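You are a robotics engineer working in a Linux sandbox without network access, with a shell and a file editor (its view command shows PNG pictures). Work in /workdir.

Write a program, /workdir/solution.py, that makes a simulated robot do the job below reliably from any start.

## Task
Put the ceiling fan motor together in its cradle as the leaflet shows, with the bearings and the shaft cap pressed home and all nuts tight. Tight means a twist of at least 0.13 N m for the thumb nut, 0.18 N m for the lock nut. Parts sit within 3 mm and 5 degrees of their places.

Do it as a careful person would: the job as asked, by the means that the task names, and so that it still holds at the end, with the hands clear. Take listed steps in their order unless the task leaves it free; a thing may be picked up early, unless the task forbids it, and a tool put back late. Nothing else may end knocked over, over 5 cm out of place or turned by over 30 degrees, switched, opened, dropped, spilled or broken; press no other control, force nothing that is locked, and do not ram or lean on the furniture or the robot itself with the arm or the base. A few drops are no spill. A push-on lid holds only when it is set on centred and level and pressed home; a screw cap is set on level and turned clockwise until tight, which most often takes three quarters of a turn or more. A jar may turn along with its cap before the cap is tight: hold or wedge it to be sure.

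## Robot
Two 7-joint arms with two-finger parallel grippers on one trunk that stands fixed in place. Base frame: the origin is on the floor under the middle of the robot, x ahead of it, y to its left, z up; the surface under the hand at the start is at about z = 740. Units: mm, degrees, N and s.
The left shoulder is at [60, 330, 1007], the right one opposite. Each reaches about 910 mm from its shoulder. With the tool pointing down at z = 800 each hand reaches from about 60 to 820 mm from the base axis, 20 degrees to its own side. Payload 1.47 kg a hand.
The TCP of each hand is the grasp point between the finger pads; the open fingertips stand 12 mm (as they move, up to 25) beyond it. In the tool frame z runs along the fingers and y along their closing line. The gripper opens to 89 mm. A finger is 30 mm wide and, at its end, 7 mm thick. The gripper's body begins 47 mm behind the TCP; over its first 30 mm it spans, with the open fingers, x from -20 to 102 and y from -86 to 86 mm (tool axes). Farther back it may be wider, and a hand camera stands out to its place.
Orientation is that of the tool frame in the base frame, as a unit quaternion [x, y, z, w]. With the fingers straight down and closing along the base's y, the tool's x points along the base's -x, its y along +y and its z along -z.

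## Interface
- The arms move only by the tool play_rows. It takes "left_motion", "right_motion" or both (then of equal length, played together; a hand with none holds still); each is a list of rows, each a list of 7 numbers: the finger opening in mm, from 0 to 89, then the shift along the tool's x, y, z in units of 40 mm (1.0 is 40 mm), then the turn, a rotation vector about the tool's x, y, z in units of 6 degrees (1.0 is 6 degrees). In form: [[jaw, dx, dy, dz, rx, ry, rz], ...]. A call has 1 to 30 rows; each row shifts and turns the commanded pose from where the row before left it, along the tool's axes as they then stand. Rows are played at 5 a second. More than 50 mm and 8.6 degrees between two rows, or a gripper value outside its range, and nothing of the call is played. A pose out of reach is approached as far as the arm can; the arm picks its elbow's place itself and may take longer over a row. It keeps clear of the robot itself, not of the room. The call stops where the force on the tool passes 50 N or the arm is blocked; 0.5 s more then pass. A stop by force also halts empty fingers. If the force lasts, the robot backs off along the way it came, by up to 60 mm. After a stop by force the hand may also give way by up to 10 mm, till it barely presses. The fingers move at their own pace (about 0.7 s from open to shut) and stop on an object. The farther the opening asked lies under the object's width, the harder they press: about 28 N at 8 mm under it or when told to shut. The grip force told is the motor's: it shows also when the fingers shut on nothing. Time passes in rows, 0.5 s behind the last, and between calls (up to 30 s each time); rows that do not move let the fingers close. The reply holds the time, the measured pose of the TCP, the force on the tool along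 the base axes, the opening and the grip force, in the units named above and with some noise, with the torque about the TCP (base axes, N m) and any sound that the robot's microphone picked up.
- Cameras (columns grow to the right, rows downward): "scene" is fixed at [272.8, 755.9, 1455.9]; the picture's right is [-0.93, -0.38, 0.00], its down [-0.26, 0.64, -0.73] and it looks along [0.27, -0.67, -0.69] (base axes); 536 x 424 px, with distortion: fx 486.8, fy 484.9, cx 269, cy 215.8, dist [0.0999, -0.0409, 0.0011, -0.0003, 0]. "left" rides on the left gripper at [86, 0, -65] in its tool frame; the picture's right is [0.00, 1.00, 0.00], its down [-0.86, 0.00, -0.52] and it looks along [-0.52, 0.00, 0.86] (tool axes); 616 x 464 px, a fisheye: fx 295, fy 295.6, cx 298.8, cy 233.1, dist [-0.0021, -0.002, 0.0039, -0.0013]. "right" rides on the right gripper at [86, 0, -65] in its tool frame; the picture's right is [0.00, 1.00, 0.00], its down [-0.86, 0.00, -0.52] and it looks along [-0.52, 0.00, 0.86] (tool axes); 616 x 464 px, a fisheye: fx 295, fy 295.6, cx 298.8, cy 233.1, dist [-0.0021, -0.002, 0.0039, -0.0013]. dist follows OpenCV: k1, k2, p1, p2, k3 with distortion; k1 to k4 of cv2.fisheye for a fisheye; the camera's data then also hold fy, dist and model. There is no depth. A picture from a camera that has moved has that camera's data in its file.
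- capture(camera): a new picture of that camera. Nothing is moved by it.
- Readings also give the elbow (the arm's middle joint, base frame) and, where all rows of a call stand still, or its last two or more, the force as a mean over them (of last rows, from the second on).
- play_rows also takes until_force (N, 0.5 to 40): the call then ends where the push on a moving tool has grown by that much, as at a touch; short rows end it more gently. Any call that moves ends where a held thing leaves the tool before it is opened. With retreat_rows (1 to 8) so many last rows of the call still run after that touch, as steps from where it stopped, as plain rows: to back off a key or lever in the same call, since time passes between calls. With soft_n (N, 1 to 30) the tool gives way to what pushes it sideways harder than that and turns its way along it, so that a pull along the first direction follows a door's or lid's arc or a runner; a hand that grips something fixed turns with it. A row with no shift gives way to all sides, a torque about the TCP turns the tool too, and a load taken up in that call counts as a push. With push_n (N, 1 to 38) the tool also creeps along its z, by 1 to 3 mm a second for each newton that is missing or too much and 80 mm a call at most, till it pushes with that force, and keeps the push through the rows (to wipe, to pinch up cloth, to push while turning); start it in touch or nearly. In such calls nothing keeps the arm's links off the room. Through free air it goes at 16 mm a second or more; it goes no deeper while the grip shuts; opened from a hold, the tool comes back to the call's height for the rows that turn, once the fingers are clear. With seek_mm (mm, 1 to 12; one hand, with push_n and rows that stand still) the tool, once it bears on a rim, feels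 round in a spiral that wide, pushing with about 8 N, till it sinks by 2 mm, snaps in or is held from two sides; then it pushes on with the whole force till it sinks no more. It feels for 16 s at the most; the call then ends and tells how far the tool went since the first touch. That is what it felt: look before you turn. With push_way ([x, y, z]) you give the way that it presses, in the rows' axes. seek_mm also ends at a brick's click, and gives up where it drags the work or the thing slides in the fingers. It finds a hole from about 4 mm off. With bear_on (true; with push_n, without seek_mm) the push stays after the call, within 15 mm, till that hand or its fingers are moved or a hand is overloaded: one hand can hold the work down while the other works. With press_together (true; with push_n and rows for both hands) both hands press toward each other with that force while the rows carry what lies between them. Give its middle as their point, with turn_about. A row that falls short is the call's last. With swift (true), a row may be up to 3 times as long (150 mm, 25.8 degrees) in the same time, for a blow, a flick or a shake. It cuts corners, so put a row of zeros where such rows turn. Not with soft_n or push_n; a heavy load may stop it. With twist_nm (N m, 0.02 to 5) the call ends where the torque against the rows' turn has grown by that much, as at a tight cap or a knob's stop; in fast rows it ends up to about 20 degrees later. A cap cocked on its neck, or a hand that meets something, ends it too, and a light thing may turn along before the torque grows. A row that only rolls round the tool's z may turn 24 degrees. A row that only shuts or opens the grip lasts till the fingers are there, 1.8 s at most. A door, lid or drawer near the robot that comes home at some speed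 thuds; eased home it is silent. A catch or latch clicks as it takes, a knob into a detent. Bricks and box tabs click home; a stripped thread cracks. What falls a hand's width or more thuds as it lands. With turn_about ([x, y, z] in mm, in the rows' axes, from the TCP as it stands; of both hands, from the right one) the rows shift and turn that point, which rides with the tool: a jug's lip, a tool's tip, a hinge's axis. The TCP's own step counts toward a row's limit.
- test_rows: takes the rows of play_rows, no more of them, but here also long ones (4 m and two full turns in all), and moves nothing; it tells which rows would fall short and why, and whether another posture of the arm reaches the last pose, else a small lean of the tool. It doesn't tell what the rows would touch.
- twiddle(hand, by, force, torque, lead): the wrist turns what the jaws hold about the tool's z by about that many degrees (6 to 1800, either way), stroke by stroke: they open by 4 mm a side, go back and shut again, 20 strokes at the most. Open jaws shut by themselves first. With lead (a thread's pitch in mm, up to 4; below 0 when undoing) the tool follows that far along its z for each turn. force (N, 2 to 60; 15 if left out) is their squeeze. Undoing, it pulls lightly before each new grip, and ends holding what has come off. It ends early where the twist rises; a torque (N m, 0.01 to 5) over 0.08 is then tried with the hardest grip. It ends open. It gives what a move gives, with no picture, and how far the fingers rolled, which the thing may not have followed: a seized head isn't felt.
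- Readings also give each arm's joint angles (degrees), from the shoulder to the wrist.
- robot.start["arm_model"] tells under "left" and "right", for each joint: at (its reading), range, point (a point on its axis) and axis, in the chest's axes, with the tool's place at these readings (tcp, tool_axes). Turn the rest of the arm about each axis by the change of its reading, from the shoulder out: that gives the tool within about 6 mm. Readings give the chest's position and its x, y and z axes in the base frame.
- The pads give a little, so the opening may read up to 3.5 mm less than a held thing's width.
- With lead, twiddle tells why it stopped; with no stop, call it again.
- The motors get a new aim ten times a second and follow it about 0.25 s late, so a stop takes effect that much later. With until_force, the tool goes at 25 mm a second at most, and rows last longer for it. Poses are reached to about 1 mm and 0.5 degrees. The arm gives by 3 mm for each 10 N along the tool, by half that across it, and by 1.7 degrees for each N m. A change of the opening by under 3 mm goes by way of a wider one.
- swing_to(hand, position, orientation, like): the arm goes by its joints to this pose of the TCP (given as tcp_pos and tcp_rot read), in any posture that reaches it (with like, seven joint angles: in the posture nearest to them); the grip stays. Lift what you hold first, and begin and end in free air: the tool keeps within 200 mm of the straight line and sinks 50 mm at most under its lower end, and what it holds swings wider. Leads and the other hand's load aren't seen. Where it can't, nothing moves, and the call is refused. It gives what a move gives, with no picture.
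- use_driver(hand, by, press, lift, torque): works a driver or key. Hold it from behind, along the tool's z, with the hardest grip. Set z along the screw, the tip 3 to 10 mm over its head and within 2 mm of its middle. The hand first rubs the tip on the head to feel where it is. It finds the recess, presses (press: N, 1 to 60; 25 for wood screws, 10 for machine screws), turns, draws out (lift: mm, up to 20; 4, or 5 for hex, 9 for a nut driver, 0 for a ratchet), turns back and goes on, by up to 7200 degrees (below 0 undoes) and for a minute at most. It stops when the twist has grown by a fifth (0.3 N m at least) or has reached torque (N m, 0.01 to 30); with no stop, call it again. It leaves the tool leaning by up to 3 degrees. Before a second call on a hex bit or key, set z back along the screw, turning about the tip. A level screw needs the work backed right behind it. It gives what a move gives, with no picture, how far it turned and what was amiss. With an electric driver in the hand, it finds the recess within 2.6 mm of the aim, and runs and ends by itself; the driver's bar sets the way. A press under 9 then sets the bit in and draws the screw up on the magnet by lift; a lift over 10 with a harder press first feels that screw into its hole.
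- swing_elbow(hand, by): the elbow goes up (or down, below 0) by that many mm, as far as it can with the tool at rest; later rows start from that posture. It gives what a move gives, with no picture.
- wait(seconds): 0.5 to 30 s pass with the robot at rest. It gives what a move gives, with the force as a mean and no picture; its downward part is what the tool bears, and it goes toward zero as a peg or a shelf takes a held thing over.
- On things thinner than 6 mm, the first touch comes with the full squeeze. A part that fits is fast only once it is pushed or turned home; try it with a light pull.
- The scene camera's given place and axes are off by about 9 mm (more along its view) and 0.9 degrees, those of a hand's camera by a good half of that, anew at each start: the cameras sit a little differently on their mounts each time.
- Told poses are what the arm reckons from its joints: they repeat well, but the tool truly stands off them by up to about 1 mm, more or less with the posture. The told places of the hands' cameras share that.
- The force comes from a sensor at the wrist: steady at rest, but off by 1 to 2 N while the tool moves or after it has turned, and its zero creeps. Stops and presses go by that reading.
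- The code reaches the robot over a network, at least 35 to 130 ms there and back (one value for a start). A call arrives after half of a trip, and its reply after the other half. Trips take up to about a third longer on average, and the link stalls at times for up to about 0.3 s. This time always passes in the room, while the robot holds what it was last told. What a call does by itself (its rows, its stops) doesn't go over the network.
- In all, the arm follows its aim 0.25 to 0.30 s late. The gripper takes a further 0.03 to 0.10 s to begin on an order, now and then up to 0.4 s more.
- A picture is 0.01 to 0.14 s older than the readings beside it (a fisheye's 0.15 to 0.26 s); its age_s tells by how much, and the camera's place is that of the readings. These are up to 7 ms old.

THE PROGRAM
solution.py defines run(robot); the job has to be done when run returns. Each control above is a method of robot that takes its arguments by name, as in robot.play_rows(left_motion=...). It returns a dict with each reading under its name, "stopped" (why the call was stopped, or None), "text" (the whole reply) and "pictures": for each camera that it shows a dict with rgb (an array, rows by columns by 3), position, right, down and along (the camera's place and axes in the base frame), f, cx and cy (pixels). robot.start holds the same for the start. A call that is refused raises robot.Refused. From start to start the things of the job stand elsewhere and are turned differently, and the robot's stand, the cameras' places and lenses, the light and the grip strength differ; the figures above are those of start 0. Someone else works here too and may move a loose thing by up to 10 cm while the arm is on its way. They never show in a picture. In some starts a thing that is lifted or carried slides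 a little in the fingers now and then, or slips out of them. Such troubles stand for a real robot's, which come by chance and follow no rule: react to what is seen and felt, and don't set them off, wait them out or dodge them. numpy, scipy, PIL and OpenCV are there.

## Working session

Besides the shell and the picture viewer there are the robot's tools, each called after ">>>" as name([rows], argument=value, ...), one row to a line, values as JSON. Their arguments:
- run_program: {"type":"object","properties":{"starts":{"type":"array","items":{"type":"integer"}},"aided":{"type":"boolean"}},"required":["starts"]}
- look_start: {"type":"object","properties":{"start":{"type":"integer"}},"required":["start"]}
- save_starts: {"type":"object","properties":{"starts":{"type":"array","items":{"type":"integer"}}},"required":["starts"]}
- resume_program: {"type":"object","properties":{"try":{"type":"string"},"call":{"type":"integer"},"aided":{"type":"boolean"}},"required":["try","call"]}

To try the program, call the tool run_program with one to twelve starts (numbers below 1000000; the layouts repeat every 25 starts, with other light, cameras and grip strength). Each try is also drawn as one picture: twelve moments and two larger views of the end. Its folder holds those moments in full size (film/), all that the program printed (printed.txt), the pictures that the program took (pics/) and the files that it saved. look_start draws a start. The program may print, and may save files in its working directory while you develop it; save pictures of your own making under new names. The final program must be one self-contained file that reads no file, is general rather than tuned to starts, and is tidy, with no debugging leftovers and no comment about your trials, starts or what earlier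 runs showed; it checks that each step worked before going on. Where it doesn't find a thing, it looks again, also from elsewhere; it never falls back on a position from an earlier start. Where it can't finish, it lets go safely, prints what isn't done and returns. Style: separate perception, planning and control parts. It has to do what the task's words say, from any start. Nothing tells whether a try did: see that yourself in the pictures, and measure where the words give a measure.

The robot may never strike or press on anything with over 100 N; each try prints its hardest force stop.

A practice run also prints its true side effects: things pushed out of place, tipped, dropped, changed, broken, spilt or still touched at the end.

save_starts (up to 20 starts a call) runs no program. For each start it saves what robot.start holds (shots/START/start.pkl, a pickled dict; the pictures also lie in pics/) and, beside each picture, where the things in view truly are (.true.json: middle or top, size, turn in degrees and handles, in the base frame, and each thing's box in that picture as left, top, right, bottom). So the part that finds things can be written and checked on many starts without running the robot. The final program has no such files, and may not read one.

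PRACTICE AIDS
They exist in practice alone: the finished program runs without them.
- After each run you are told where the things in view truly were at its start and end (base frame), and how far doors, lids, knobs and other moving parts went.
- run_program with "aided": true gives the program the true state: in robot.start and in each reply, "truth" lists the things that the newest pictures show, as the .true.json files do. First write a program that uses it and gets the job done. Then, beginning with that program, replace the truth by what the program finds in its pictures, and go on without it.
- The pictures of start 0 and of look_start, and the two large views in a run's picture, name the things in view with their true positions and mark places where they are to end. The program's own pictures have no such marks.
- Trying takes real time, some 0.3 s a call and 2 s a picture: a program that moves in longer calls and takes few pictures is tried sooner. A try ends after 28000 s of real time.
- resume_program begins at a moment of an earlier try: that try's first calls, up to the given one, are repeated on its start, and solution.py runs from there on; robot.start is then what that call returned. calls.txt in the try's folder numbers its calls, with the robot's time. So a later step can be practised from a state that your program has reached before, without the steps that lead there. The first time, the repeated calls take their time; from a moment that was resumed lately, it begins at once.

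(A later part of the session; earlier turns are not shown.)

```bash
cd /workdir; cat src/60_task.py
```

```text
# ======================================================================================
# The task
# ======================================================================================

ATTEMPTS = 8


@dataclass
class Descent:
    """The way into a seat: the tool's pose over it, the part's poses from there on, and the level it has to get under."""
    seat: Seat
    hover: np.ndarray
    poses: list
    stop: float


class Assembly:
    """The steps of the leaflet."""

    def __init__(self, cell):
        self.cell = cell

    def step(self, seat):
        """Puts the next part in its seat and makes it fast. After a setback it starts again from where things stand."""
        cell, number, setbacks = self.cell, len(self.cell.built), Counter()
        for attempt in range(ATTEMPTS):
            try:
                if attempt:
                    cell.withdraw()
                if len(cell.built) == number:
                    self.install(seat, setbacks[number])
                return self.fasten(seat, cell.built[number], setbacks[number + 1])
            except Lost:
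                raise
            except Setback as setback:
                print(f"{seat.kind.name}: {setback}")
                setbacks[len(cell.built)] += 1
                if isinstance(setback, Missing):
                    cell.forget_handled()
        raise Setback(f"the {seat.kind.name} could not be fitted")

    def fasten(self, seat, part, attempt):
        if seat.kind in PRESSES:
            self.press_home(seat, part, attempt)
        elif seat.kind is THUMB:
            self.tighten_thumb_nut(seat, part)
        elif seat.kind is LOCK:
            self.tighten_lock_nut(seat, part, attempt)

    def goal(self, seat, height):
        return seat_pose(seat, self.cell.assembled(seat.on).pose, height)

    def choices(self, seat):
        """The (transfer, part) that would fill a seat, the best first."""
        cell, goal = self.cell, self.goal(seat, seat.rest)
        found = [(way, part) for part in cell.at_hand(seat.kind)
                 for way in cell.planner.transfers(part, goal, TABLE + seat.stop, seat.kind.hold.leans)]
        return sorted(found, key=lambda choice: choice[0].cost)

    def lies_in(self, seat, part):
        return (not part.askew and span(part.place, place_of(self.goal(seat, seat.rest))) < 5
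                and seat.home - 2.5 < part.place[2] - TABLE < seat.stop)

    def install(self, seat, attempt):
        """Brings a part into its seat, unless it has fallen into it."""
        cell, kind = self.cell, seat.kind
        while len(cell.at_hand(kind)) < cell.still_needed().count(kind):
            cell.search(kind)
        for part in cell.at_hand(kind):
            if self.lies_in(seat, part):
                cell.loose.remove(part)
                cell.built.append(part)
                cell.handled = part
                return
            if part.toppled:
                cell.set_up(part)
        if not (choices := self.choices(seat)):
            cell.handled = cell.at_hand(kind)[0]
            cell.relocate(cell.handled)
            if not (choices := self.choices(seat)):
                raise Setback("no hand can take it to its seat")
        way, part = choices[min(2 * attempt, len(choices) - 1)]
        arm = cell.engage(way.side)
        arm.open(way.width + APPROACH_PLAY)
        descent = self.sound_out(arm, seat, part, way)
        cell.pick(arm, part, way)
        arm.sounds.clear()
        fresh_looks = (self.sound_out(arm, seat, part, way) for _ in range(2))
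        if not any(self.insert(arm, way_in) for way_in in chain([descent], fresh_looks)):
            raise Setback("it does not go into its seat")
        cell.release(arm)
        part.pose = self.goal(seat, seat.rest) @ way.spin
        cell.built.append(part)
        self.confirm(arm, part)

    def sound_out(self, arm, seat, part, way):
        """Looks at a seat from where the hand holds the part over it, and lays out the way down."""
        cell, spin = self.cell, way.spin
        reference = cell.assembled(BASE if seat.on is STATOR else seat.on)
        points = burden(arm.opening, part, inverse(way.hand))
        hover = cell.planner.clear_of_all(self.goal(seat, seat.entry) @ spin @ way.hand, points)
        cell.travel(arm, hover)
        targets = [reference.body] + ([shaft_tip(cell.assembled(STATOR))] if seat.over_shaft else [])
        views = cell.sight(arm, hover, targets, cell.bodies())
        seen = sharpen(reference, views, cell.bodies(reference))
        level = seen[2, 3] - reference.pose[2, 3]
        reference.pose, reference.witness, mouth = raised(seen, -level), arm.side, None
        if seat.over_shaft:
            stator = cell.assembled(STATOR)
            foot = place_of(seen) + (stator.place[2] - reference.place[2]) * Z
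            stator.pose = raised(stator_seen(stator, foot, views, cell.bodies(stator)), -level)
            mouth = place_of(shaft_tip(stator).pose)
        goal = raised(self.goal(seat, seat.rest), level) @ spin
        return Descent(seat, hover, way_down(seat, goal, place_of(goal) if mouth is None else mouth), TABLE + seat.stop + level)

    def insert(self, arm, descent):
        """Carries the load to its seat and lowers it into it; tells whether it got there."""
        self.cell.travel(arm, descent.hover)
        self.cell.regard_load(arm)
        return self.lower(arm, descent.seat, descent.poses, descent.stop)

    def lower(self, arm, seat, poses, stop):
        """Lowers the load through its poses, feeling for the way where it meets something."""
        grip, offset, seeks = self.cell.loads[arm.side].grip, np.zeros(3), 0
        hand = inverse(grip)

        def foot():
            return place_of(arm.pose @ grip)

        arm.move(raised(poses[0], max(0, foot()[2] - poses[0][2, 3])) @ hand)
        arm.touch(poses[0] @ hand, stride=5)
        arm.settle(poses[0] @ hand, place_of(grip))
        for pose in poses[1:]:
            while foot()[2] > pose[2, 3] + 1 and arm.touch(shifted(pose, offset) @ hand) and foot()[2] > stop:
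                stuck, seeks = foot(), seeks + 1
                arm.press(5)
                if foot()[2] > stuck[2] - 2 and seat.kind is COVER and stuck[2] < stop + 17:
                    self.swivel_onto_studs(arm, foot)
                    hand = inverse(pose) @ shifted(arm.pose, place_of(pose) - foot())
                if foot()[2] > stuck[2] - 2:
                    arm.press(7, seek_mm=3)
                arm.ease_off()
                if foot()[2] > max(stuck[2] - 1.5, stop) or seeks > 3:
                    return False
                offset += (foot() - stuck) * (1, 1, 0)
        arm.press(10 if seat.kind in PRESSES else 5)
        return foot()[2] < stop and (seat.kind is not THUMB or foot()[2] > poses[-1][2, 3] + 0.5)

    def swivel_onto_studs(self, arm, foot):
        """Turns the cover a little to and fro, with a light push, until its holes take the studs."""
        start = foot()
        for angle in (0.7, -0.7, -0.7, -0.7, 0.7, 0.7, 0.7, 0.7):
            poses = [turned(arm.pose, Z * angle * share, start) for share in np.linspace(0, 1, 5)]
            arm.press(5, [rows_along(pair, arm.jaw, 8)[0] for pair in zip(poses, poses[1:])] + arm.still(2))
            if foot()[2] < start[2] - 2:
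                break

    def confirm(self, arm, part):
        """Rises from a part that has been let go, and checks by sight that it lies in its place."""
        cell = self.cell
        cell.rise(arm)
        others = cell.bodies(part)
        seen = inspect(part, cell.sight(arm, arm.pose, [part.body], others), others)
        if seen.merit < 0.15:
            raise Missing("it is not to be seen in its seat")
        part.pose, part.witness = upright(*seen.place[:2], part.place[2], yaw_of(seen.pose)), arm.side

    def reach_in(self, arm, part, tool, opening):
        """Brings a hand down to a pose at a part of the assembly, by its own sight. Returns that pose as corrected."""
        offset = place_of(tool) - part.place
        eased = self.cell.kinematics[arm.side].eased
        arm.open(opening)
        self.cell.travel(arm, eased(raised(tool, 30)))
        if part.witness != arm.side:
            self.confirm(arm, part)
            tool = frame(part.place + offset, tool[:3, :3])
        arm.settle(eased(raised(tool, 25)))
        if arm.touch(tool, 5, 4):
            raise Setback("the hand met something on its way down")
        arm.settle(tool)
        return tool

    def press_home(self, seat, part, attempt):
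        """Presses a part with the fingertips, unless it was heard to snap home while held."""
        cell, hold = self.cell, PRESSES[seat.kind]
        busy = next((arm for arm in cell.arms.values() if arm.side not in cell.parked), None)
        if busy and busy.sounds[-1:] == ["snap"] and seat.kind is not RED:
            return
        stances = cell.planner.stances(part.pose, hold, [part])
        if not stances:
            raise Setback("no hand can press on it")
        _, side, tool = min(stances, key=lambda stance: stance[0] + sum(gap(cell.arms[stance[1]].pose, stance[2])) / 100)
        arm = cell.engage(side)
        tool = raised(self.reach_in(arm, part, raised(tool, 9), hold.width), -9)
        arm.touch(raised(tool, -3))
        arm.press(min(18 + 4 * attempt, 34))
        proud = arm.pose[2, 3] - tool[2, 3]
        arm.ease_off()
        cell.rise(arm)
        if abs(proud) > 2 and arm.sounds[-1:] != ["snap"]:
            raise Setback("it does not go home")

    def nut_stance(self, seat, nut):
        """The hand's pose for turning a nut, at any yaw."""
        height = TABLE + seat.home + THREADS[seat.kind].tips + fingertip(seat.kind.hold.width)
        return frame((*nut.place[:2], height), pointing_down(0))

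    def aim(self, arm, kind, pose):
        """Rolls the open hand about a nut, to a pose."""
        roll = self.cell.kinematics[arm.side].roll
        arm.jaw = kind.hold.width + 8
        arm.roll(roll(arm.pose) - roll(pose), arm.pose[2, 3] - pose[2, 3])
        arm.settle(pose, tolerance=0.8)
        if np.linalg.norm(arm.force) > 12:
            raise Setback("the hand is caught on something")

    def stroke(self, arm, seat, nut, first, angle):
        """Turns a nut by one stroke, which ends where it gets hard. Returns the angle turned."""
        thread, roll = THREADS[seat.kind], self.cell.kinematics[arm.side].roll
        self.aim(arm, seat.kind, first)
        arm.jaw = 0
        arm.roll(angle, thread.pitch * angle / 360, twist_nm=0.7 * thread.torque)
        if abs(arm.opening - seat.kind.hold.width) > 2.5:
            raise Setback("the nut is not between the fingers")
        turn = roll(first) - roll(arm.pose)
        nut.pose = raised(nut.pose, -np.clip(thread.pitch * turn / 360, 0, nut.place[2] - TABLE - seat.home))
        return turn

    def wrench(self, arm, kind, first, angle, patience):
        """Turns a nut with the hardest grip; tells whether it resisted with its torque twice in a row."""
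        resisted = 0
        while resisted < 2 and patience > 0:
            self.aim(arm, kind, first)
            if arm.twiddle(angle, THREADS[kind].torque, THREADS[kind].pitch):
                resisted += 1
            else:
                resisted, patience = 0, patience - 1
        return resisted == 2

    def tighten_thumb_nut(self, seat, nut):
        cell, stance = self.cell, self.nut_stance(seat, nut)
        outward = bearing(nut.place - cell.assembled(BASE).place)
        strokes = {side: cell.planner.stroke(side, stance, outward) for side in SIDES}
        side = min(SIDES, key=lambda side: strokes[side][2] + 0.3 * (side in cell.parked))
        first, angle, _ = strokes[side]
        if not angle:
            raise Setback("no hand can turn it")
        arm = cell.engage(side)
        first = self.reach_in(arm, nut, first, THUMB.hold.width + 10)
        left = 360 * (nut.place[2] - TABLE - seat.home + 1) / THREADS[THUMB].pitch
        while left > 0:
            left -= max(self.stroke(arm, seat, nut, first, angle), 30)
            if (arm.stopped or left <= 0) and self.wrench(arm, THUMB, first, 50, 1):
                nut.pose = raised(nut.pose, TABLE + seat.home - nut.place[2])
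                return self.confirm(arm, nut)
        raise Setback("it does not get tight")

    def carrier_yaw(self, arm):
        """Looks at the carrier from over the lock nut, and comes back down."""
        cell, carrier, low = self.cell, self.cell.assembled(CARRIER), arm.pose
        arm.open(LOCK.hold.width + 8)
        arm.move(raised(low, 45), 15)
        seen = recognise(carrier, [cell.look(arm)], cell.bodies(carrier), 2)
        carrier.pose = upright(*carrier.place, yaw_of(seen.pose))
        arm.touch(low, 5, 5)
        return yaw_of(seen.pose)

    def turn_carrier(self, arm, seat, nut, first, angle, wanted, period, tolerance):
        """Spins the stator by the lock nut until the carrier has a yaw. With a short period only clockwise."""
        for _ in range(12):
            off = wrap(self.carrier_yaw(arm) - wanted, period)
            if abs(off) < tolerance:
                return
            off = off % period if period < 360 else off
            start = first if off > 0 else turned(first, -Z * min(angle, 5 - off), place_of(first))
            self.stroke(arm, seat, nut, start, np.clip(off + 0.4 * np.sign(off), -angle, angle))
        raise Setback("the carrier does not turn into place")

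    def tighten_lock_nut(self, seat, nut, attempt):
        """Runs the nut down, then tightens it while the other hand keeps the carrier and the stator from turning."""
        cell, stance, carrier = self.cell, self.nut_stance(seat, nut), self.cell.assembled(CARRIER)
        brakes = cell.planner.brakes(carrier)
        if not brakes:
            raise Setback("no hand can hold the carrier")
        _, side, facing, rim = brakes[min(attempt, len(brakes) - 1)]
        arm, brake = cell.engage(other_side(side)), cell.arms[side]
        first, angle, _ = cell.planner.stroke(arm.side, stance)
        first = self.reach_in(arm, nut, first, LOCK.hold.width + 10)
        left = 360 * (nut.place[2] - TABLE - seat.home) / THREADS[LOCK].pitch + 100
        while left > 0:
            left -= max(self.stroke(arm, seat, nut, first, angle), 30)
        self.turn_carrier(arm, seat, nut, first, angle, facing + 90, 180, 10)
        beside = frame(place_of(first), pointing_down(facing + 20))
        self.aim(arm, LOCK, beside)
        brake.open(0)
        outside = shifted(rim, 110 * heading(facing) + 60 * Z)
        cell.travel(brake, outside)
        try:
            brake.move(raised(rim, 15), 15)
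            brake.settle(raised(rim, 15), tolerance=0.8)
            brake.touch(raised(rim, -5))
            brake.press(14, bear_on=True)
            tight = self.wrench(arm, LOCK, beside, 40, 8)
        finally:
            brake.follow([raised(rim, 20), outside], 15)
            cell.park(brake)
        if not tight:
            raise Setback("it does not get tight")
        self.turn_carrier(arm, seat, nut, first, angle, CARRIER_YAW, 360, 1.3)
        self.confirm(arm, nut)


def run(robot):
    cell, todo = Cell(robot), list(SEATS)
    try:
        cell.get_acquainted()
        while todo:
            Assembly(cell).step(todo[0])
            todo.pop(0)
    except Setback as setback:
        print(f"Stopped, as {setback}. Not done: {', '.join(seat.kind.name for seat in todo)}.")
    try:
        cell.withdraw()
    except Setback as setback:
        print(f"The hands could not be taken away, as {setback}.")
```

```bash
cd /workdir; cat src/50_cell.py
```

```text
# ======================================================================================
# Control: both arms at the table
# ======================================================================================

SURVEYS = (
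    [(420, 370, 180), (690, 370, 180), (690, 120, 180), (420, 120, 180)],
    [(400, 250, 120), (560, 460, 130), (660, 250, 230), (580, 40, 220)],
)


def other_side(side):
    return "right" if side == "left" else "left"


def high_pose(side, x, y, yaw):
    """A pose well above everything, with the camera looking straight down. y and yaw are those of the left hand."""
    return frame((x, SIDES[side] * y, 1030), pointing_down(SIDES[side] * yaw, 31))


def home_pose(side):
    """Beside the work. The upper arm stands upright here, so that the posture can change with the hand at rest."""
    return frame((535, SIDES[side] * 480, 1010), pointing_down(180))


@dataclass
class Load:
    """A part in a hand: its pose in the tool frame, how that last looked, and where it was taken from."""
    part: Part
    grip: np.ndarray
    last_look: np.ndarray
    source: np.ndarray


class Cell:
    """Knows what stands where, and takes the hands about among it."""

    def __init__(self, robot):
        start = robot.start
        chest = frame(start["chest position"], np.array(start["chest axes"]).T)
        self.kinematics = {side: Kinematics(start["arm_model"][side], chest) for side in SIDES}
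        self.arms = {side: Arm(robot, side) for side in SIDES}
        self.loose, self.built, self.relief = [], [], Relief([], [])
        self.loads, self.cameras, self.parked = dict.fromkeys(SIDES), {}, set()
        self.handled = None

    @property
    def planner(self):
        return Planner(self.kinematics, Room(self.relief, self.loose + self.built))

    def bodies(self, *without):
        return [part.body for part in self.built if part not in without]

    def assembled(self, kind):
        return next(part for part in self.built if part.kind is kind)

    def burden(self, arm):
        load = self.loads[arm.side]
        return burden(arm.jaw) if load is None else burden(arm.opening, load.part, load.grip)

    def look(self, arm):
        self.cameras[arm.side] = arm.look()
        return self.cameras[arm.side]

    def swing_home(self, arm):
        """Brings an arm that is well above everything into its usual posture beside the work."""
        home = home_pose(arm.side)
        arm.swing(home, self.kinematics[arm.side].solve(home)[0])
        self.parked.add(arm.side)

    def park(self, arm):
        if arm.side not in self.parked:
            self.travel(arm, home_pose(arm.side))
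            self.swing_home(arm)

    def engage(self, side):
        """The arm of that side, once the other one is out of its way and its own elbow is in order."""
        arm = self.arms[side]
        self.park(self.arms[other_side(side)])
        if abs(arm.joints[2]) > 65:
            self.park(arm)
        return arm

    def rise(self, arm):
        """Goes straight up until the hand is clear of what is near."""
        arm.move(self.kinematics[arm.side].eased(self.planner.clear_of_all(arm.pose, self.burden(arm))), 15)

    def travel(self, arm, goal):
        """Goes up, across and down to a pose. A load is carried low, an empty hand high."""
        floors = (TABLE + 20,) if self.loads[arm.side] else (TABLE + 150, TABLE + 90, TABLE + 50)
        routes = (self.planner.route(arm.side, arm.pose, goal, self.burden(arm), floor) for floor in floors)
        route = next(filter(None, routes), None)
        if route is None:
            raise Setback(f"the {arm.side} hand has no clear way")
        self.parked.discard(arm.side)
        for poses in (route[:1], route[1:], [goal]):
            if len(poses) > 1 or gap(arm.pose, poses[0])[0] > 3:
                arm.follow(poses)

    def tour(self, side, poses):
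        """Views from poses that are well above everything."""
        arm, views = self.engage(side), []
        self.park(arm)
        arm.jaw, home = 89, home_pose(side)
        self.parked.discard(side)
        for pose in poses:
            arm.move(pose)
            views.append(self.look(arm))
        homeward = unit((place_of(home) - place_of(arm.pose)) * (1, 1, 0)) + self.kinematics[side].inward(arm.pose)
        arm.follow([shifted(arm.pose, max(home[2, 3] - arm.pose[2, 3], 0) * (Z + homeward / 2)), home])
        self.swing_home(arm)
        return views

    def overview(self, survey):
        return {side: self.tour(side, [high_pose(side, *stop) for stop in survey]) for side in SIDES}

    def circle(self, side, centre):
        """Views of a point from several sides."""
        camera, kinematics, poses = self.cameras[side], self.kinematics[side], []
        for turn, lean in ((0, 31), (-90, 20), (0, 0), (90, 20)):
            tool = frame(rotation=pointing_down(kinematics.easy_yaw(centre) + turn, lean))
            aimed = tool @ inverse(camera.hand.pose) @ camera.told
            hit = place_of(aimed) + aimed[:3, 2] * (centre[2] - (TABLE + 200) - aimed[2, 3]) / aimed[2, 2]
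            inward = kinematics.inward(frame(centre))
            choices = (shifted(tool, centre - hit + distance * inward) for distance in range(0, 150, 20))
            poses += [pose for pose in choices if kinematics.strain(raised(pose, 30)) < np.inf][:1]
        return self.tour(side, poses)

    def get_acquainted(self):
        """Finds the cradle, corrects the cameras' mounts on it, and finds the parts."""
        for arm in self.arms.values():
            self.swing_home(arm)
        for survey in SURVEYS:
            views = self.overview(survey)
            bases = [base for side in SIDES for base in find_parts(views[side], [BASE], least=0.18)]
            if bases:
                break
        else:
            raise Setback("the bottom cover is not to be seen")
        base = max(bases, key=lambda part: part.merit)
        for side in SIDES:
            circle = self.circle(side, base.place + 29 * Z)
            base.pose = calibrate(circle, [base.body], 30)[0].pose
            views[side] += circle
        everything = views["left"] + views["right"]
        marks = find_parts(everything, [RED, RING, BLUE, COVER, CARRIER, CANOPY], [base])
        for side in SIDES:
            base.pose = calibrate(views[side], [part.body for part in [base, *marks]], 9)[0].pose
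        self.built = [base]
        self.take_stock(everything)

    def still_needed(self):
        return [seat.kind for seat in SEATS[len(self.built) - 1:]]

    def at_hand(self, kind):
        return [part for part in self.loose if part.kind is kind]

    def take_stock(self, views):
        self.loose = find_parts(views, self.still_needed(), self.built)
        self.relief = Relief(views, self.loose + self.built)

    def forget_handled(self):
        """The part that was last dealt with is no longer taken to be where it was."""
        for parts in (self.loose, self.built):
            if self.handled in parts:
                parts.remove(self.handled)

    def examine(self, kind, point):
        """The part that near views show about a point, whichever way it lies; None if they show none."""
        stops = {side: self.planner.viewpoints(side, self.cameras[side], point, kind.radius) for side in SIDES}
        side = max(SIDES, key=lambda side: len(stops[side]) + SIDES[side] * point[1] / 200 - 0.4 * (side in self.parked))
        arm, views = self.engage(side), []
        for tool in stops[side]:
            self.travel(arm, tool)
            arm.open(89)
            views.append(self.look(arm))
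        known = [part for part in self.loose + self.built if part is not self.handled]
        return stray_near(kind, point, views, known, self.bodies()) if len(views) > 1 else None

    def search(self, kind):
        """Looks the table over anew for one more part of a kind, and closely at what might be it."""
        trusted, views = self.at_hand(kind), []
        near = (self.handled or self.built[0]).centre
        for survey in SURVEYS:
            views += sum(self.overview(survey).values(), [])
            self.take_stock(views)
            new = [part for part in self.at_hand(kind) if all(span(part.place, old.place) > 8 for old in trusted)]
            self.loose = [part for part in self.loose if part not in new]
            self.relief = Relief(views, self.loose + self.built)
            leads = [part.centre for part in new if span(part.place, near) < 250]
            leads += spots_like(kind, views, WORKSPACE, self.loose + self.built, near)[:3] + [part.centre for part in new]
            for index, point in enumerate(leads):
                if all(span(point, other) > 25 for other in leads[:index]) and (part := self.examine(kind, point)):
                    self.loose.append(part)
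                    self.relief = Relief(views, self.loose + self.built)
                    return
        raise Lost(f"a {kind.name} is not to be found")

    def sight(self, arm, hover, targets, others):
        """Two views of bodies in the assembly, from either side of a hovering pose, at which the hand ends."""
        load, camera = self.loads[arm.side], self.cameras[arm.side]

        def held(tool):
            return [Body(load.part.kind.shape, tool @ load.grip)] if load else []

        def worth(tool):
            view = camera.seen_from(tool, arm.opening).masked(held(tool))
            hiding = [[body for body in others if body.shape is not target.shape] for target in targets]
            return np.prod([len(view.edges(*pair)[0]) + 1 for pair in zip(targets, hiding)])

        views, back = [], []
        for lookout in self.planner.lookouts(arm.side, hover, self.burden(arm), worth):
            above = raised(hover, lookout[2, 3] - hover[2, 3])
            arm.follow([*back, above, lookout])
            views.append(self.look(arm).masked(held(arm.pose)))
            back = [above]
        arm.follow([*back, hover])
        return views

    def pick(self, arm, part, way):
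        """Takes a part up, after a last look at where it lies."""
        kind, hand, others = part.kind, way.hand, self.bodies()
        self.handled = part
        arm.open(way.width + APPROACH_PLAY)
        self.travel(arm, raised(part.pose @ hand, LOOK_RISE))
        views = [self.look(arm)]
        seen = recognise(part, views, others)
        if seen.merit < 0.22:
            raise Missing(f"the {kind.name} is not where it was")
        part.pose = seen.pose
        arm.move(raised(part.pose @ hand, 25), 15)
        arm.settle(raised(part.pose @ hand, 25))
        if arm.touch(raised(part.pose @ hand, 3), 5, 4):
            raise Missing(f"the hand met something at the {kind.name}")
        views.append(self.look(arm))
        if merit(part.body, views[1:], others) < 0.12 and recognise(part, views[1:], others, 3).merit < 0.2:
            raise Missing(f"the {kind.name} is not between the fingers")
        part.pose = sharpen(part, views, others)
        arm.settle(part.pose @ hand)
        arm.grasp(way.width)
        view = self.look(arm)
        part.pose = refit(part, [view], others, 2.7, ON_TABLE)
        grip = inverse(arm.pose) @ part.pose
        self.loose.remove(part)
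        self.loads[arm.side] = Load(part, grip, grip_seen(kind, grip, view)[0], part.pose)
        arm.move(raised(arm.pose, 20), 7)

    def regard_load(self, arm):
        """Takes note of how the load has moved in the fingers since it was last seen."""
        load = self.loads[arm.side]
        now, match = grip_seen(load.part.kind, load.last_look, self.look(arm).masked(self.bodies()))
        if match < 0.22:
            raise Setback("it has shifted in the fingers")
        load.grip, load.last_look = now @ inverse(load.last_look) @ load.grip, now

    def release(self, arm):
        """Lets go of the load and rises clear of it. Returns the part, at the pose where it was let go."""
        load = self.loads[arm.side]
        arm.ease_off()
        load.part.pose = arm.pose @ load.grip
        self.loads[arm.side] = None
        arm.open(arm.held_width + RELEASE_PLAY)
        return load.part

    def put_back(self, arm):
        """Sets the load down where it was taken from, or else right below."""
        load = self.loads[arm.side]
        tool = load.source @ inverse(load.grip)
        try:
            self.travel(arm, raised(tool, 22))
            arm.settle(raised(tool, 14), place_of(load.grip))
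        except Missing:
            raise
        except Setback:
            tool = raised(arm.pose, tool[2, 3] - arm.pose[2, 3])
        arm.touch(raised(tool, -12))
        part = self.release(arm)
        part.pose = frame((*part.place[:2], load.source[2, 3]), load.source[:3, :3])
        self.loose.append(part)

    def relocate(self, part):
        """Moves a part to an open place, and turns it up if it is toppled."""
        planner = self.planner
        for spot in planner.open_places(part):
            for way in (planner.rightings(part, spot) if part.toppled else planner.transfers(part, spot, TABLE, LEANS))[:1]:
                arm = self.engage(way.side)
                self.pick(arm, part, way)
                self.loads[arm.side].source = spot @ way.spin
                return self.put_back(arm)
        raise Missing(f"no hand can take the {part.kind.name}")

    def set_up(self, part):
        """Turns a toppled part up, a quarter turn at a time."""
        for _ in range(4):
            self.handled = part
            self.relocate(part)
            if not (seen := self.examine(part.kind, part.centre)):
                raise Missing("it is not where it was set down")
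            part.pose = seen.pose
            if not part.toppled:
                return
        raise Setback("it does not stay upright")

    def withdraw(self):
        """After a setback: frees the hands and takes them out of the way."""
        for arm in self.arms.values():
            if arm.held_width and self.loads[arm.side]:
                with suppress(Missing):
                    self.put_back(arm)
            if load := self.loads[arm.side]:
                load.part.pose, self.loads[arm.side] = arm.pose @ load.grip, None
            if arm.jaw == 0:
                arm.open(arm.opening + RELEASE_PLAY)
        for arm in self.arms.values():
            try:
                self.park(arm)
            except Setback:
                self.swing_home(arm)
```

```bash
cd /workdir; cat src/12_kinds.py src/20_view.py
```

```text
LEANS = (0, 15, 28, 40)


@dataclass
class Hold:
    """How a part is held. Heights are above its foot.

    width: the opening on it. contact: where the pads' contact should begin. lowest: the lowest
    a fingertip may go. aside: how far the held wall lies off the axis, along the closing line.
    yaws: the hand's yaws in the part's frame, if they aren't free.
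    """
    width: float
    contact: float
    lowest: float
    leans: tuple = LEANS
    aside: float = 0.0
    yaws: tuple = ()


@dataclass(eq=False)
class Kind:
    """A kind of part.

    period: the turn after which it looks the same, 0 if it is round. floors: the heights that it
    may stand at. tumble: the greatest tilt at which it is looked for after a fall.
    """
    name: str
    shape: Shape
    radius: float
    height: float
    hold: Hold = None
    period: float = 0.0
    floors: tuple = (TABLE,)
    tumble: float = 44.0

    @property
    def middle(self):
        """The height of the middle of its bulk."""
        return min(self.height / 2, 30)


BASE = Kind("bottom cover", BASE_SHAPE, 84, 46, period=120, floors=(TABLE + 8,))
RED = Kind("red bearing", RED_SHAPE, 16, 10, Hold(31.9, 5, 2.5), tumble=90)
RING = Kind("rotor ring", RING_SHAPE, 60, 16, Hold(14.9, 3, 2, aside=53.5))
STATOR = Kind("stator", STATOR_SHAPE, 46, 150, Hold(7.9, 122, 118), floors=(TABLE + 10, TABLE))
BLUE = Kind("blue bearing", BLUE_SHAPE, 17.5, 11, Hold(34, 5, 2, leans=(38,)), tumble=90)
COVER = Kind("top cover", COVER_SHAPE, 84, 40, Hold(43.5, 30.5, 27.2, leans=(38,)), period=120)
THUMB = Kind("thumb nut", THUMB_SHAPE, 10, 25, Hold(19.2, 13, 9), tumble=180)
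CARRIER = Kind("carrier", CARRIER_SHAPE, 52, 16, Hold(21, 8, 5.5, yaws=(0, 180)), period=360)
LOCK = Kind("lock nut", LOCK_SHAPE, 12, 14, Hold(23.5, 4, 2), tumble=90)
TERMINAL = Kind("terminal block", TERMINAL_SHAPE, 17, 24, Hold(29.8, 11, 10.5, yaws=(0, 180)), period=180, tumble=180)
CAPACITOR = Kind("capacitor", CAPACITOR_SHAPE, 13.5, 45, Hold(26.4, 29, 27), tumble=180)
CANOPY = Kind("canopy", CANOPY_SHAPE, 51, 69, Hold(35.5, 56, 55.3))
CAP = Kind("shaft cap", CAP_SHAPE, 10, 14, Hold(19.9, 4, 2.5), tumble=180)

# The terminal block's width by the bearing of the closing line in its frame.
TERMINAL_WIDTHS = {0: 15.8, 90: 29.8, 180: 15.8, 270: 29.8}


@dataclass
class Thread:
    """How a nut is tightened: the twist to reach in N m, and the fingertips' height above its foot at home."""
    pitch: float
    torque: float
    tips: float


THREADS = {THUMB: Thread(0.8, 0.18, 18), LOCK: Thread(1.5, 0.24, 4)}

# How the nearly shut fingertips stand on the parts that are pressed home.
PRESSES = {RED: Hold(10, 10, 10, leans=(0,)), BLUE: Hold(20, 11, 11, leans=(38,)), CAP: Hold(4, 14, 14, leans=(0,))}


@dataclass(eq=False)
class Seat:
    """Where a part belongs: by which part it is placed, where in that one's frame, and at what height.

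    The heights are those of the foot above the table. rest: where it lies once let go. entry: where it
    first meets its seat or the shaft. stop: what it has to get under while held. home: where it ends.
    """
    kind: Kind
    on: Kind
    entry: float
    stop: float
    rest: float
    home: float
    at: tuple = (0.0, 0.0)
    over_shaft: bool = False


SEATS = (
    Seat(RED, BASE, 21, 17.3, 12, 12),
    Seat(RING, BASE, 39, 36.5, 30, 30),
    Seat(STATOR, BASE, 35, 17, 14, 14),
    Seat(BLUE, STATOR, 164, 57, 54, 54, over_shaft=True),
    Seat(COVER, BASE, 136, 41, 38, 38, over_shaft=True),
    *[Seat(THUMB, COVER, 54, 51, 48, 43, at) for at in LUGS],
    Seat(CARRIER, COVER, 164, 89, 83, 83, over_shaft=True),
    Seat(LOCK, CARRIER, 164, 112, 108, 99, over_shaft=True),
    Seat(TERMINAL, CARRIER, 95, 89, 86, 86, (HOLDER_RADIUS, 0)),
    Seat(CAPACITOR, CARRIER, 96, 89, 86, 86, (-HOLDER_RADIUS, 0)),
    Seat(CANOPY, CARRIER, 115, 89, 86, 86, over_shaft=True),
    Seat(CAP, CANOPY, 164, 161, 155, 155),
)
CARRIER_YAW = 90.0

# Ranges of log(red / green), log(blue / green) and log(green), each less that of the table.
COLOURS = {
    "any": ((-9, 9),) * 3,
    "table": ((-0.03, 0.03), (-0.03, 0.02), (-0.7, 0.4)),
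    "black": ((-0.02, 0.09), (-0.01, 0.10), (-2.5, -0.55)),
    "blue": ((-0.45, -0.05), (0.25, 0.90), (-1.2, 0.1)),
    "brass": ((0.04, 0.33), (-0.80, -0.22), (-1.2, 0.8)),
    "copper": ((0.35, 0.90), (-0.55, -0.12), (-1.4, 0.0)),
    "cream": ((0.05, 0.16), (-0.26, -0.08), (-0.5, 0.8)),
    "orange": ((0.28, 0.80), (-0.95, -0.30), (-0.7, 0.4)),
    "red": ((0.35, 1.30), (-0.14, 0.05), (-1.4, 0.1)),
    "slate": ((-0.01, 0.04), (0.045, 0.10), (-0.6, 0.25)),
    "steel": ((0.04, 0.20), (-0.02, 0.06), (-0.9, 0.8)),
    "shaded steel": ((-0.04, 0.14), (-0.04, 0.05), (-1.4, -0.2)),
}


# ======================================================================================
# Perception: pictures, and fitting shapes to their edges
# ======================================================================================

VIEW_RANGE = 620.0


@dataclass
class Body:
    """A shape at a pose."""
    shape: Shape
    pose: np.ndarray

    def hides(self, points, eye, slack=0.4):
        back = inverse(self.pose)
        return self.shape.hides(transform(back, points), transform(back, eye), slack)


def sample(image, pixels):
    """Bilinear samples of an image at an array of (column, row) of any shape."""
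    flat = np.asarray(pixels, np.float32).reshape(-1, 2)
    padded = np.resize(flat, (-(-len(flat) // 1000), 1000, 2))
    values = cv2.remap(image, padded, None, cv2.INTER_LINEAR, borderMode=cv2.BORDER_REPLICATE)
    return values.reshape(-1, *image.shape[2:])[:len(flat)].reshape(*pixels.shape[:-1], *image.shape[2:])


def edge_field(tone, floor):
    """Along the ridges of the edges, their direction as (cos, sin) of the doubled angle; elsewhere 0."""
    dx, dy = (cv2.Scharr(tone, cv2.CV_32F, *order, scale=1 / 32) for order in ((1, 0), (0, 1)))
    xx, yy, xy = ((a * b).sum(2) for a, b in ((dx, dx), (dy, dy), (dx, dy)))
    energy, angle = xx + yy, np.arctan2(2 * xy, xx - yy) / 2
    across = np.dstack([np.cos(angle), np.sin(angle)])
    pixels = np.dstack(np.meshgrid(np.arange(tone.shape[1]), np.arange(tone.shape[0])))
    ridge = (energy >= sample(energy, pixels + across)) & (energy > sample(energy, pixels - across))
    doubled = np.dstack([xx - yy, 2 * xy]) * (ridge / (energy + floor ** 2))[..., None]
    return 2.2 * cv2.GaussianBlur(np.float32(doubled), (0, 0), 0.9)


class View:
    """A picture of a hand's camera with its lens, its pose and the hand that shows in it."""

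    def __init__(self, picture, mount, hand):
        self.told = frame(picture["position"], np.array([picture["right"], picture["down"], picture["along"]]).T)
        self.focal = np.array([picture["f"], picture["fy"]])
        self.centre = np.array([picture["cx"], picture["cy"]])
        self.lens = np.array(picture["dist"], float)
        self.hand, self.mount, self.screens = hand, mount, []
        rgb = np.asarray(picture["rgb"], np.float32)
        self.size = np.array(rgb.shape[1::-1])
        coarse = np.dstack(np.meshgrid(np.arange(2, self.size[0], 4), np.arange(2, self.size[1], 4)))
        rays = self.rays(coarse)
        free = self.frames(coarse) & ~hand.hides(self.eye + 500 * rays.reshape(-1, 3), self.eye, -3.0).reshape(rays.shape[:2])
        ground = self.eye + rays * ((TABLE - self.eye[2]) / np.minimum(rays[..., 2:], -0.05))
        on_table = free & (abs(ground[..., 0] - 540) < 240) & (abs(ground[..., 1]) < 600)
        on_table = coarse[on_table if on_table.sum() > 200 else free]
        self.free = self.enlarged(free)
        self.tone = cv2.GaussianBlur(np.sqrt(rgb + 8), (0, 0), 0.8)
        grain = np.linalg.norm(sample(self.tone, on_table + (1, 0)) - sample(self.tone, on_table - (1, 0)), axis=1) / 2
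        self.field = edge_field(self.tone, 3.5 * max(0.02, float(np.median(grain))))
        logs = np.log(cv2.GaussianBlur(rgb, (0, 0), 0.7) + 6)
        red, green, blue = np.moveaxis(logs - np.median(sample(logs, on_table), axis=0), 2, 0)
        shade = cv2.medianBlur(np.uint8(100 * np.clip(sample(green, coarse) * free + 0.5, 0, 0.7)), 25) / 100 - 0.5
        self.colour = np.dstack([red - green, blue - green, green - self.enlarged(shade)]).astype(np.float32)

    def enlarged(self, coarse):
        return cv2.resize(coarse.astype(np.float32), tuple(map(int, self.size)))

    @property
    def pose(self):
        return self.told @ self.mount

    @property
    def eye(self):
        return place_of(self.pose)

    def seen_from(self, tool, opening):
        """The same camera at another pose of its hand, to tell what it would show."""
        other = copy(self)
        other.told, other.hand = tool @ inverse(self.hand.pose) @ self.told, Body(hand_shape(opening), tool)
        return other

    def masked(self, screens):
        """The same view, in which further bodies hide what is behind them."""
        other = copy(self)
        other.screens = screens
        return other

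    def softened(self, blur):
        """The same view with its edges spread by so many pixels, so that a rough guess meets them."""
        other = copy(self)
        other.field = cv2.GaussianBlur(self.field, (0, 0), blur) * np.float32(np.hypot(1, blur))
        return other

    def project(self, points):
        local = transform(inverse(self.pose), points)
        radius = np.hypot(local[..., 0], local[..., 1]) + 1e-9
        angle = np.minimum(np.arctan2(radius, local[..., 2]), 1.4)
        bent = angle * np.polyval([*self.lens[::-1], 1], angle * angle)
        return local[..., :2] * (bent / radius)[..., None] * self.focal + self.centre

    def rays(self, pixels):
        flat = (pixels - self.centre) / self.focal
        bent = angle = np.linalg.norm(flat, axis=-1, keepdims=True) + 1e-9
        for _ in range(3):
            angle = bent / np.polyval([*self.lens[::-1], 1], angle * angle)
        return np.concatenate([flat / bent * np.sin(angle), np.cos(angle)], axis=-1) @ self.pose[:3, :3].T

    def frames(self, pixels):
        return ((pixels > 3) & (pixels < self.size - 4)).all(-1) & (
            np.linalg.norm((pixels - self.centre) / self.focal, axis=-1) < 1.07)

    def shows(self, points, bodies=()):
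        """Which of the points are in the picture and hidden neither by the hand nor by the bodies."""
        seen = self.frames(self.project(points)) & ~self.hand.hides(points, self.eye, -1.0)
        for body in [*bodies, *self.screens]:
            seen &= ~body.hides(points, self.eye)
        return seen

    def edges(self, body, others=()):
        """The points of a body's edges that show, and the edges' normals in the picture."""
        points, tangents = body.shape.edges(transform(inverse(body.pose), self.eye))
        points, tangents = transform(body.pose, points), tangents @ body.pose[:3, :3].T
        seen = self.shows(points, [body, *others])
        points, tangents = points[seen], tangents[seen]
        along = unit(self.project(points + 0.1 * tangents) - self.project(points))
        return points, along[:, ::-1] * (1, -1)

    def agreement(self, points, normals):
        """From -1 to 1: how well the picture's edges run as these would. Leading axes are alternatives."""
        doubled = np.c_[normals[:, 0] ** 2 - normals[:, 1] ** 2, 2 * normals[:, 0] * normals[:, 1]]
        pixels = self.project(points)
        return (sample(self.field, pixels) * doubled).sum(-1) * self.frames(pixels)

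    def measure(self, body, others, reach):
        """Edge points of a body, their pixel gradients, their distances to the picture's edges, and weights."""
        points, normals = self.edges(body, others)
        if len(points) == 0:
            return points, points, np.zeros(0), np.zeros(0)
        pixels = self.project(points)
        steps = np.arange(-reach - 0.75, reach + 0.76, 0.25)
        profile = sample(self.tone, pixels[:, None] + steps[:, None] * normals[:, None])
        slope, steps = np.linalg.norm(profile[:, 4:] - profile[:, :-4], axis=2), steps[2:-2]
        peaks = (slope[:, 1:-1] >= slope[:, :-2]) & (slope[:, 1:-1] > slope[:, 2:])
        merit = peaks * np.sqrt(slope[:, 1:-1]) * np.exp(-0.5 * (steps[1:-1] / reach) ** 2)
        rows, best = np.arange(len(points)), merit.argmax(1) + 1
        before, peak, after = (slope[rows, best + k] for k in (-1, 0, 1))
        offsets = steps[best] + 0.125 * (after - before) / np.maximum(2 * peak - before - after, 1e-6)
        weights = np.clip(self.agreement(self.eye + self.rays(pixels + offsets[:, None] * normals), normals), 0, 1)
        gradients = np.stack([((self.project(points + 0.1 * axis) - pixels) * normals).sum(1) / 0.1
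                              for axis in np.eye(3)], axis=1)
        found = merit.max(1) > 0
        return points[found], gradients[found], offsets[found], weights[found] ** 2


def slide(direction, spread):
    """A freedom of a fit: a shift along a direction, expected to be about spread mm."""
    return np.r_[np.asarray(direction, float) * spread, 0, 0, 0]


def swivel(axis, spread):
    """A freedom of a fit: a turn about an axis, expected to be about spread degrees."""
    return np.r_[0, 0, 0, np.asarray(axis, float) * spread]


def displaced(pose, twist, pivot):
    return shifted(turned(pose, twist[3:], pivot), twist[:3])


def sensitivity(points, gradients, freedoms, pivot):
    return np.c_[gradients, np.radians(np.cross(points - pivot, gradients))] @ freedoms.T


def robust_step(jacobian, offsets, weights, so_far, scale):
    """The step of the parameters that meets most of the edges, each parameter being held to 0 by a unit prior."""
    step = np.zeros(len(so_far))
    for width in scale * np.array([3, 2, 1.5, 1, 1, 1]):
        trust = weights / (1 + ((offsets - jacobian @ step) / width) ** 2)
        weighted = jacobian.T * trust
        step = np.linalg.solve(weighted @ jacobian + np.eye(len(step)), weighted @ offsets - so_far)
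    return step


def fit(body, views, freedoms, others=(), reaches=(3, 2, 1.5, 1.5), pivot=None):
    """The body moved within its freedoms so that its edges lie on those of the pictures."""
    freedoms, start = np.array(freedoms), body.pose
    pivot = place_of(start) if pivot is None else pivot
    amounts = np.zeros(len(freedoms))
    for reach in reaches:
        points, gradients, offsets, weights = map(np.concatenate, zip(*(v.measure(body, others, reach) for v in views)))
        moved_pivot = pivot + (amounts @ freedoms)[:3]
        amounts += robust_step(sensitivity(points, gradients, freedoms, moved_pivot), offsets, weights, amounts, reach / 4)
        body = Body(body.shape, displaced(start, amounts @ freedoms, pivot))
    return body


def support(body, views, others=()):
    """The mean agreement of the body's edges with the pictures; 0 where too little of it shows."""
    values = [view.agreement(*edges) for view in views if len((edges := view.edges(body, others))[0])]
    return float(sum(v.sum() for v in values) / (sum(map(len, values)) + 5))


def sweep(body, views, offsets, others=(), most=160):
    """The body at the one of the given shifts where its edges agree best, and that agreement."""
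    total, count = np.zeros(len(offsets)), 5
    for view in views:
        points, normals = view.edges(body, others)
        keep = slice(None, None, 1 + len(points) // most)
        if len(points):
            total += np.concatenate([view.agreement(points[keep] + batch[:, None], normals[keep]).sum(1)
                                     for batch in np.array_split(offsets, 1 + len(offsets) // 500)])
            count += len(points[keep])
    return Body(body.shape, shifted(body.pose, offsets[total.argmax()])), float(total.max() / count)


def grid(reach, pitch, axes=(X, Y)):
    ticks = np.arange(-round(reach / pitch), round(reach / pitch) + 1) * pitch
    return np.stack(np.meshgrid(*[ticks] * len(axes)), -1).reshape(-1, len(axes)) @ np.array(axes)


def best_yaw(body, views, angles, others=()):
    choices = [Body(body.shape, body.pose @ upright(0, 0, 0, angle)) for angle in angles]
    return max(choices, key=lambda choice: support(choice, views, others))


ON_TABLE = [slide(X, 5), slide(Y, 5), swivel(Z, 5)]


def as_seen(body, view, reach):
    """Where a camera that may sit off its told place shows the body, within a reach."""
    for width, pitch in ((reach, 1.5), (2.25, 0.75)):
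        depths = grid(max(0.6 * width, 3), 3, [unit(place_of(body.pose) - view.eye)])
        body = sweep(body, [view], (grid(width, pitch) + depths[:, None]).reshape(-1, 3))[0]
    return fit(body, [view], ON_TABLE + [slide(Z, 5)], reaches=(2, 1.5))


def calibrate(views, bodies, reach):
    """Corrects the mount that the views of one camera share, from upright bodies at known heights.

    Each view first finds the bodies on its own, within the reach. Returns them as placed anew.
    """
    own = 3 * np.array(ON_TABLE)
    spreads = np.array([slide(X, 4), slide(Y, 4), slide(Z, 8)] + [swivel(axis, 0.6) for axis in np.eye(3)])
    mount, starts = views[0].mount, [body.pose for body in bodies]
    amounts = np.zeros(6 + 3 * len(bodies))
    amounts[:6] = np.r_[place_of(mount), rotation_vector(mount)] / spreads.diagonal()
    for alone in (True, False, False, False, False):
        blocks = []
        for view, (index, body) in product(views, enumerate(bodies)):
            if np.linalg.norm(view.eye - place_of(body.pose)) > VIEW_RANGE or not view.shows(place_of(body.pose)[None]):
                continue
            seen = as_seen(body, view, reach) if alone else body
            points, gradients, offsets, weights = view.measure(seen, (), 1.5)
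            moved = transform(body.pose @ inverse(seen.pose), points)
            camera = spreads @ np.kron(np.eye(2), view.pose[:3, :3].T)
            jacobian = np.zeros((len(points), len(amounts)))
            jacobian[:, :6] = -sensitivity(moved, gradients, camera, view.eye)
            jacobian[:, 6 + 3 * index:9 + 3 * index] = sensitivity(moved, gradients, own, place_of(body.pose))
            blocks.append((jacobian, offsets + ((points - moved) * gradients).sum(1), weights))
        amounts += robust_step(*map(np.concatenate, zip(*blocks)), amounts, reach / 6 if alone else 0.4)
        mount[:] = displaced(np.eye(4), amounts[:6] @ spreads, np.zeros(3))
        bodies = [Body(body.shape, displaced(start, row @ own, place_of(start)))
                  for body, start, row in zip(bodies, starts, amounts[6:].reshape(-1, 3))]
    return bodies
```

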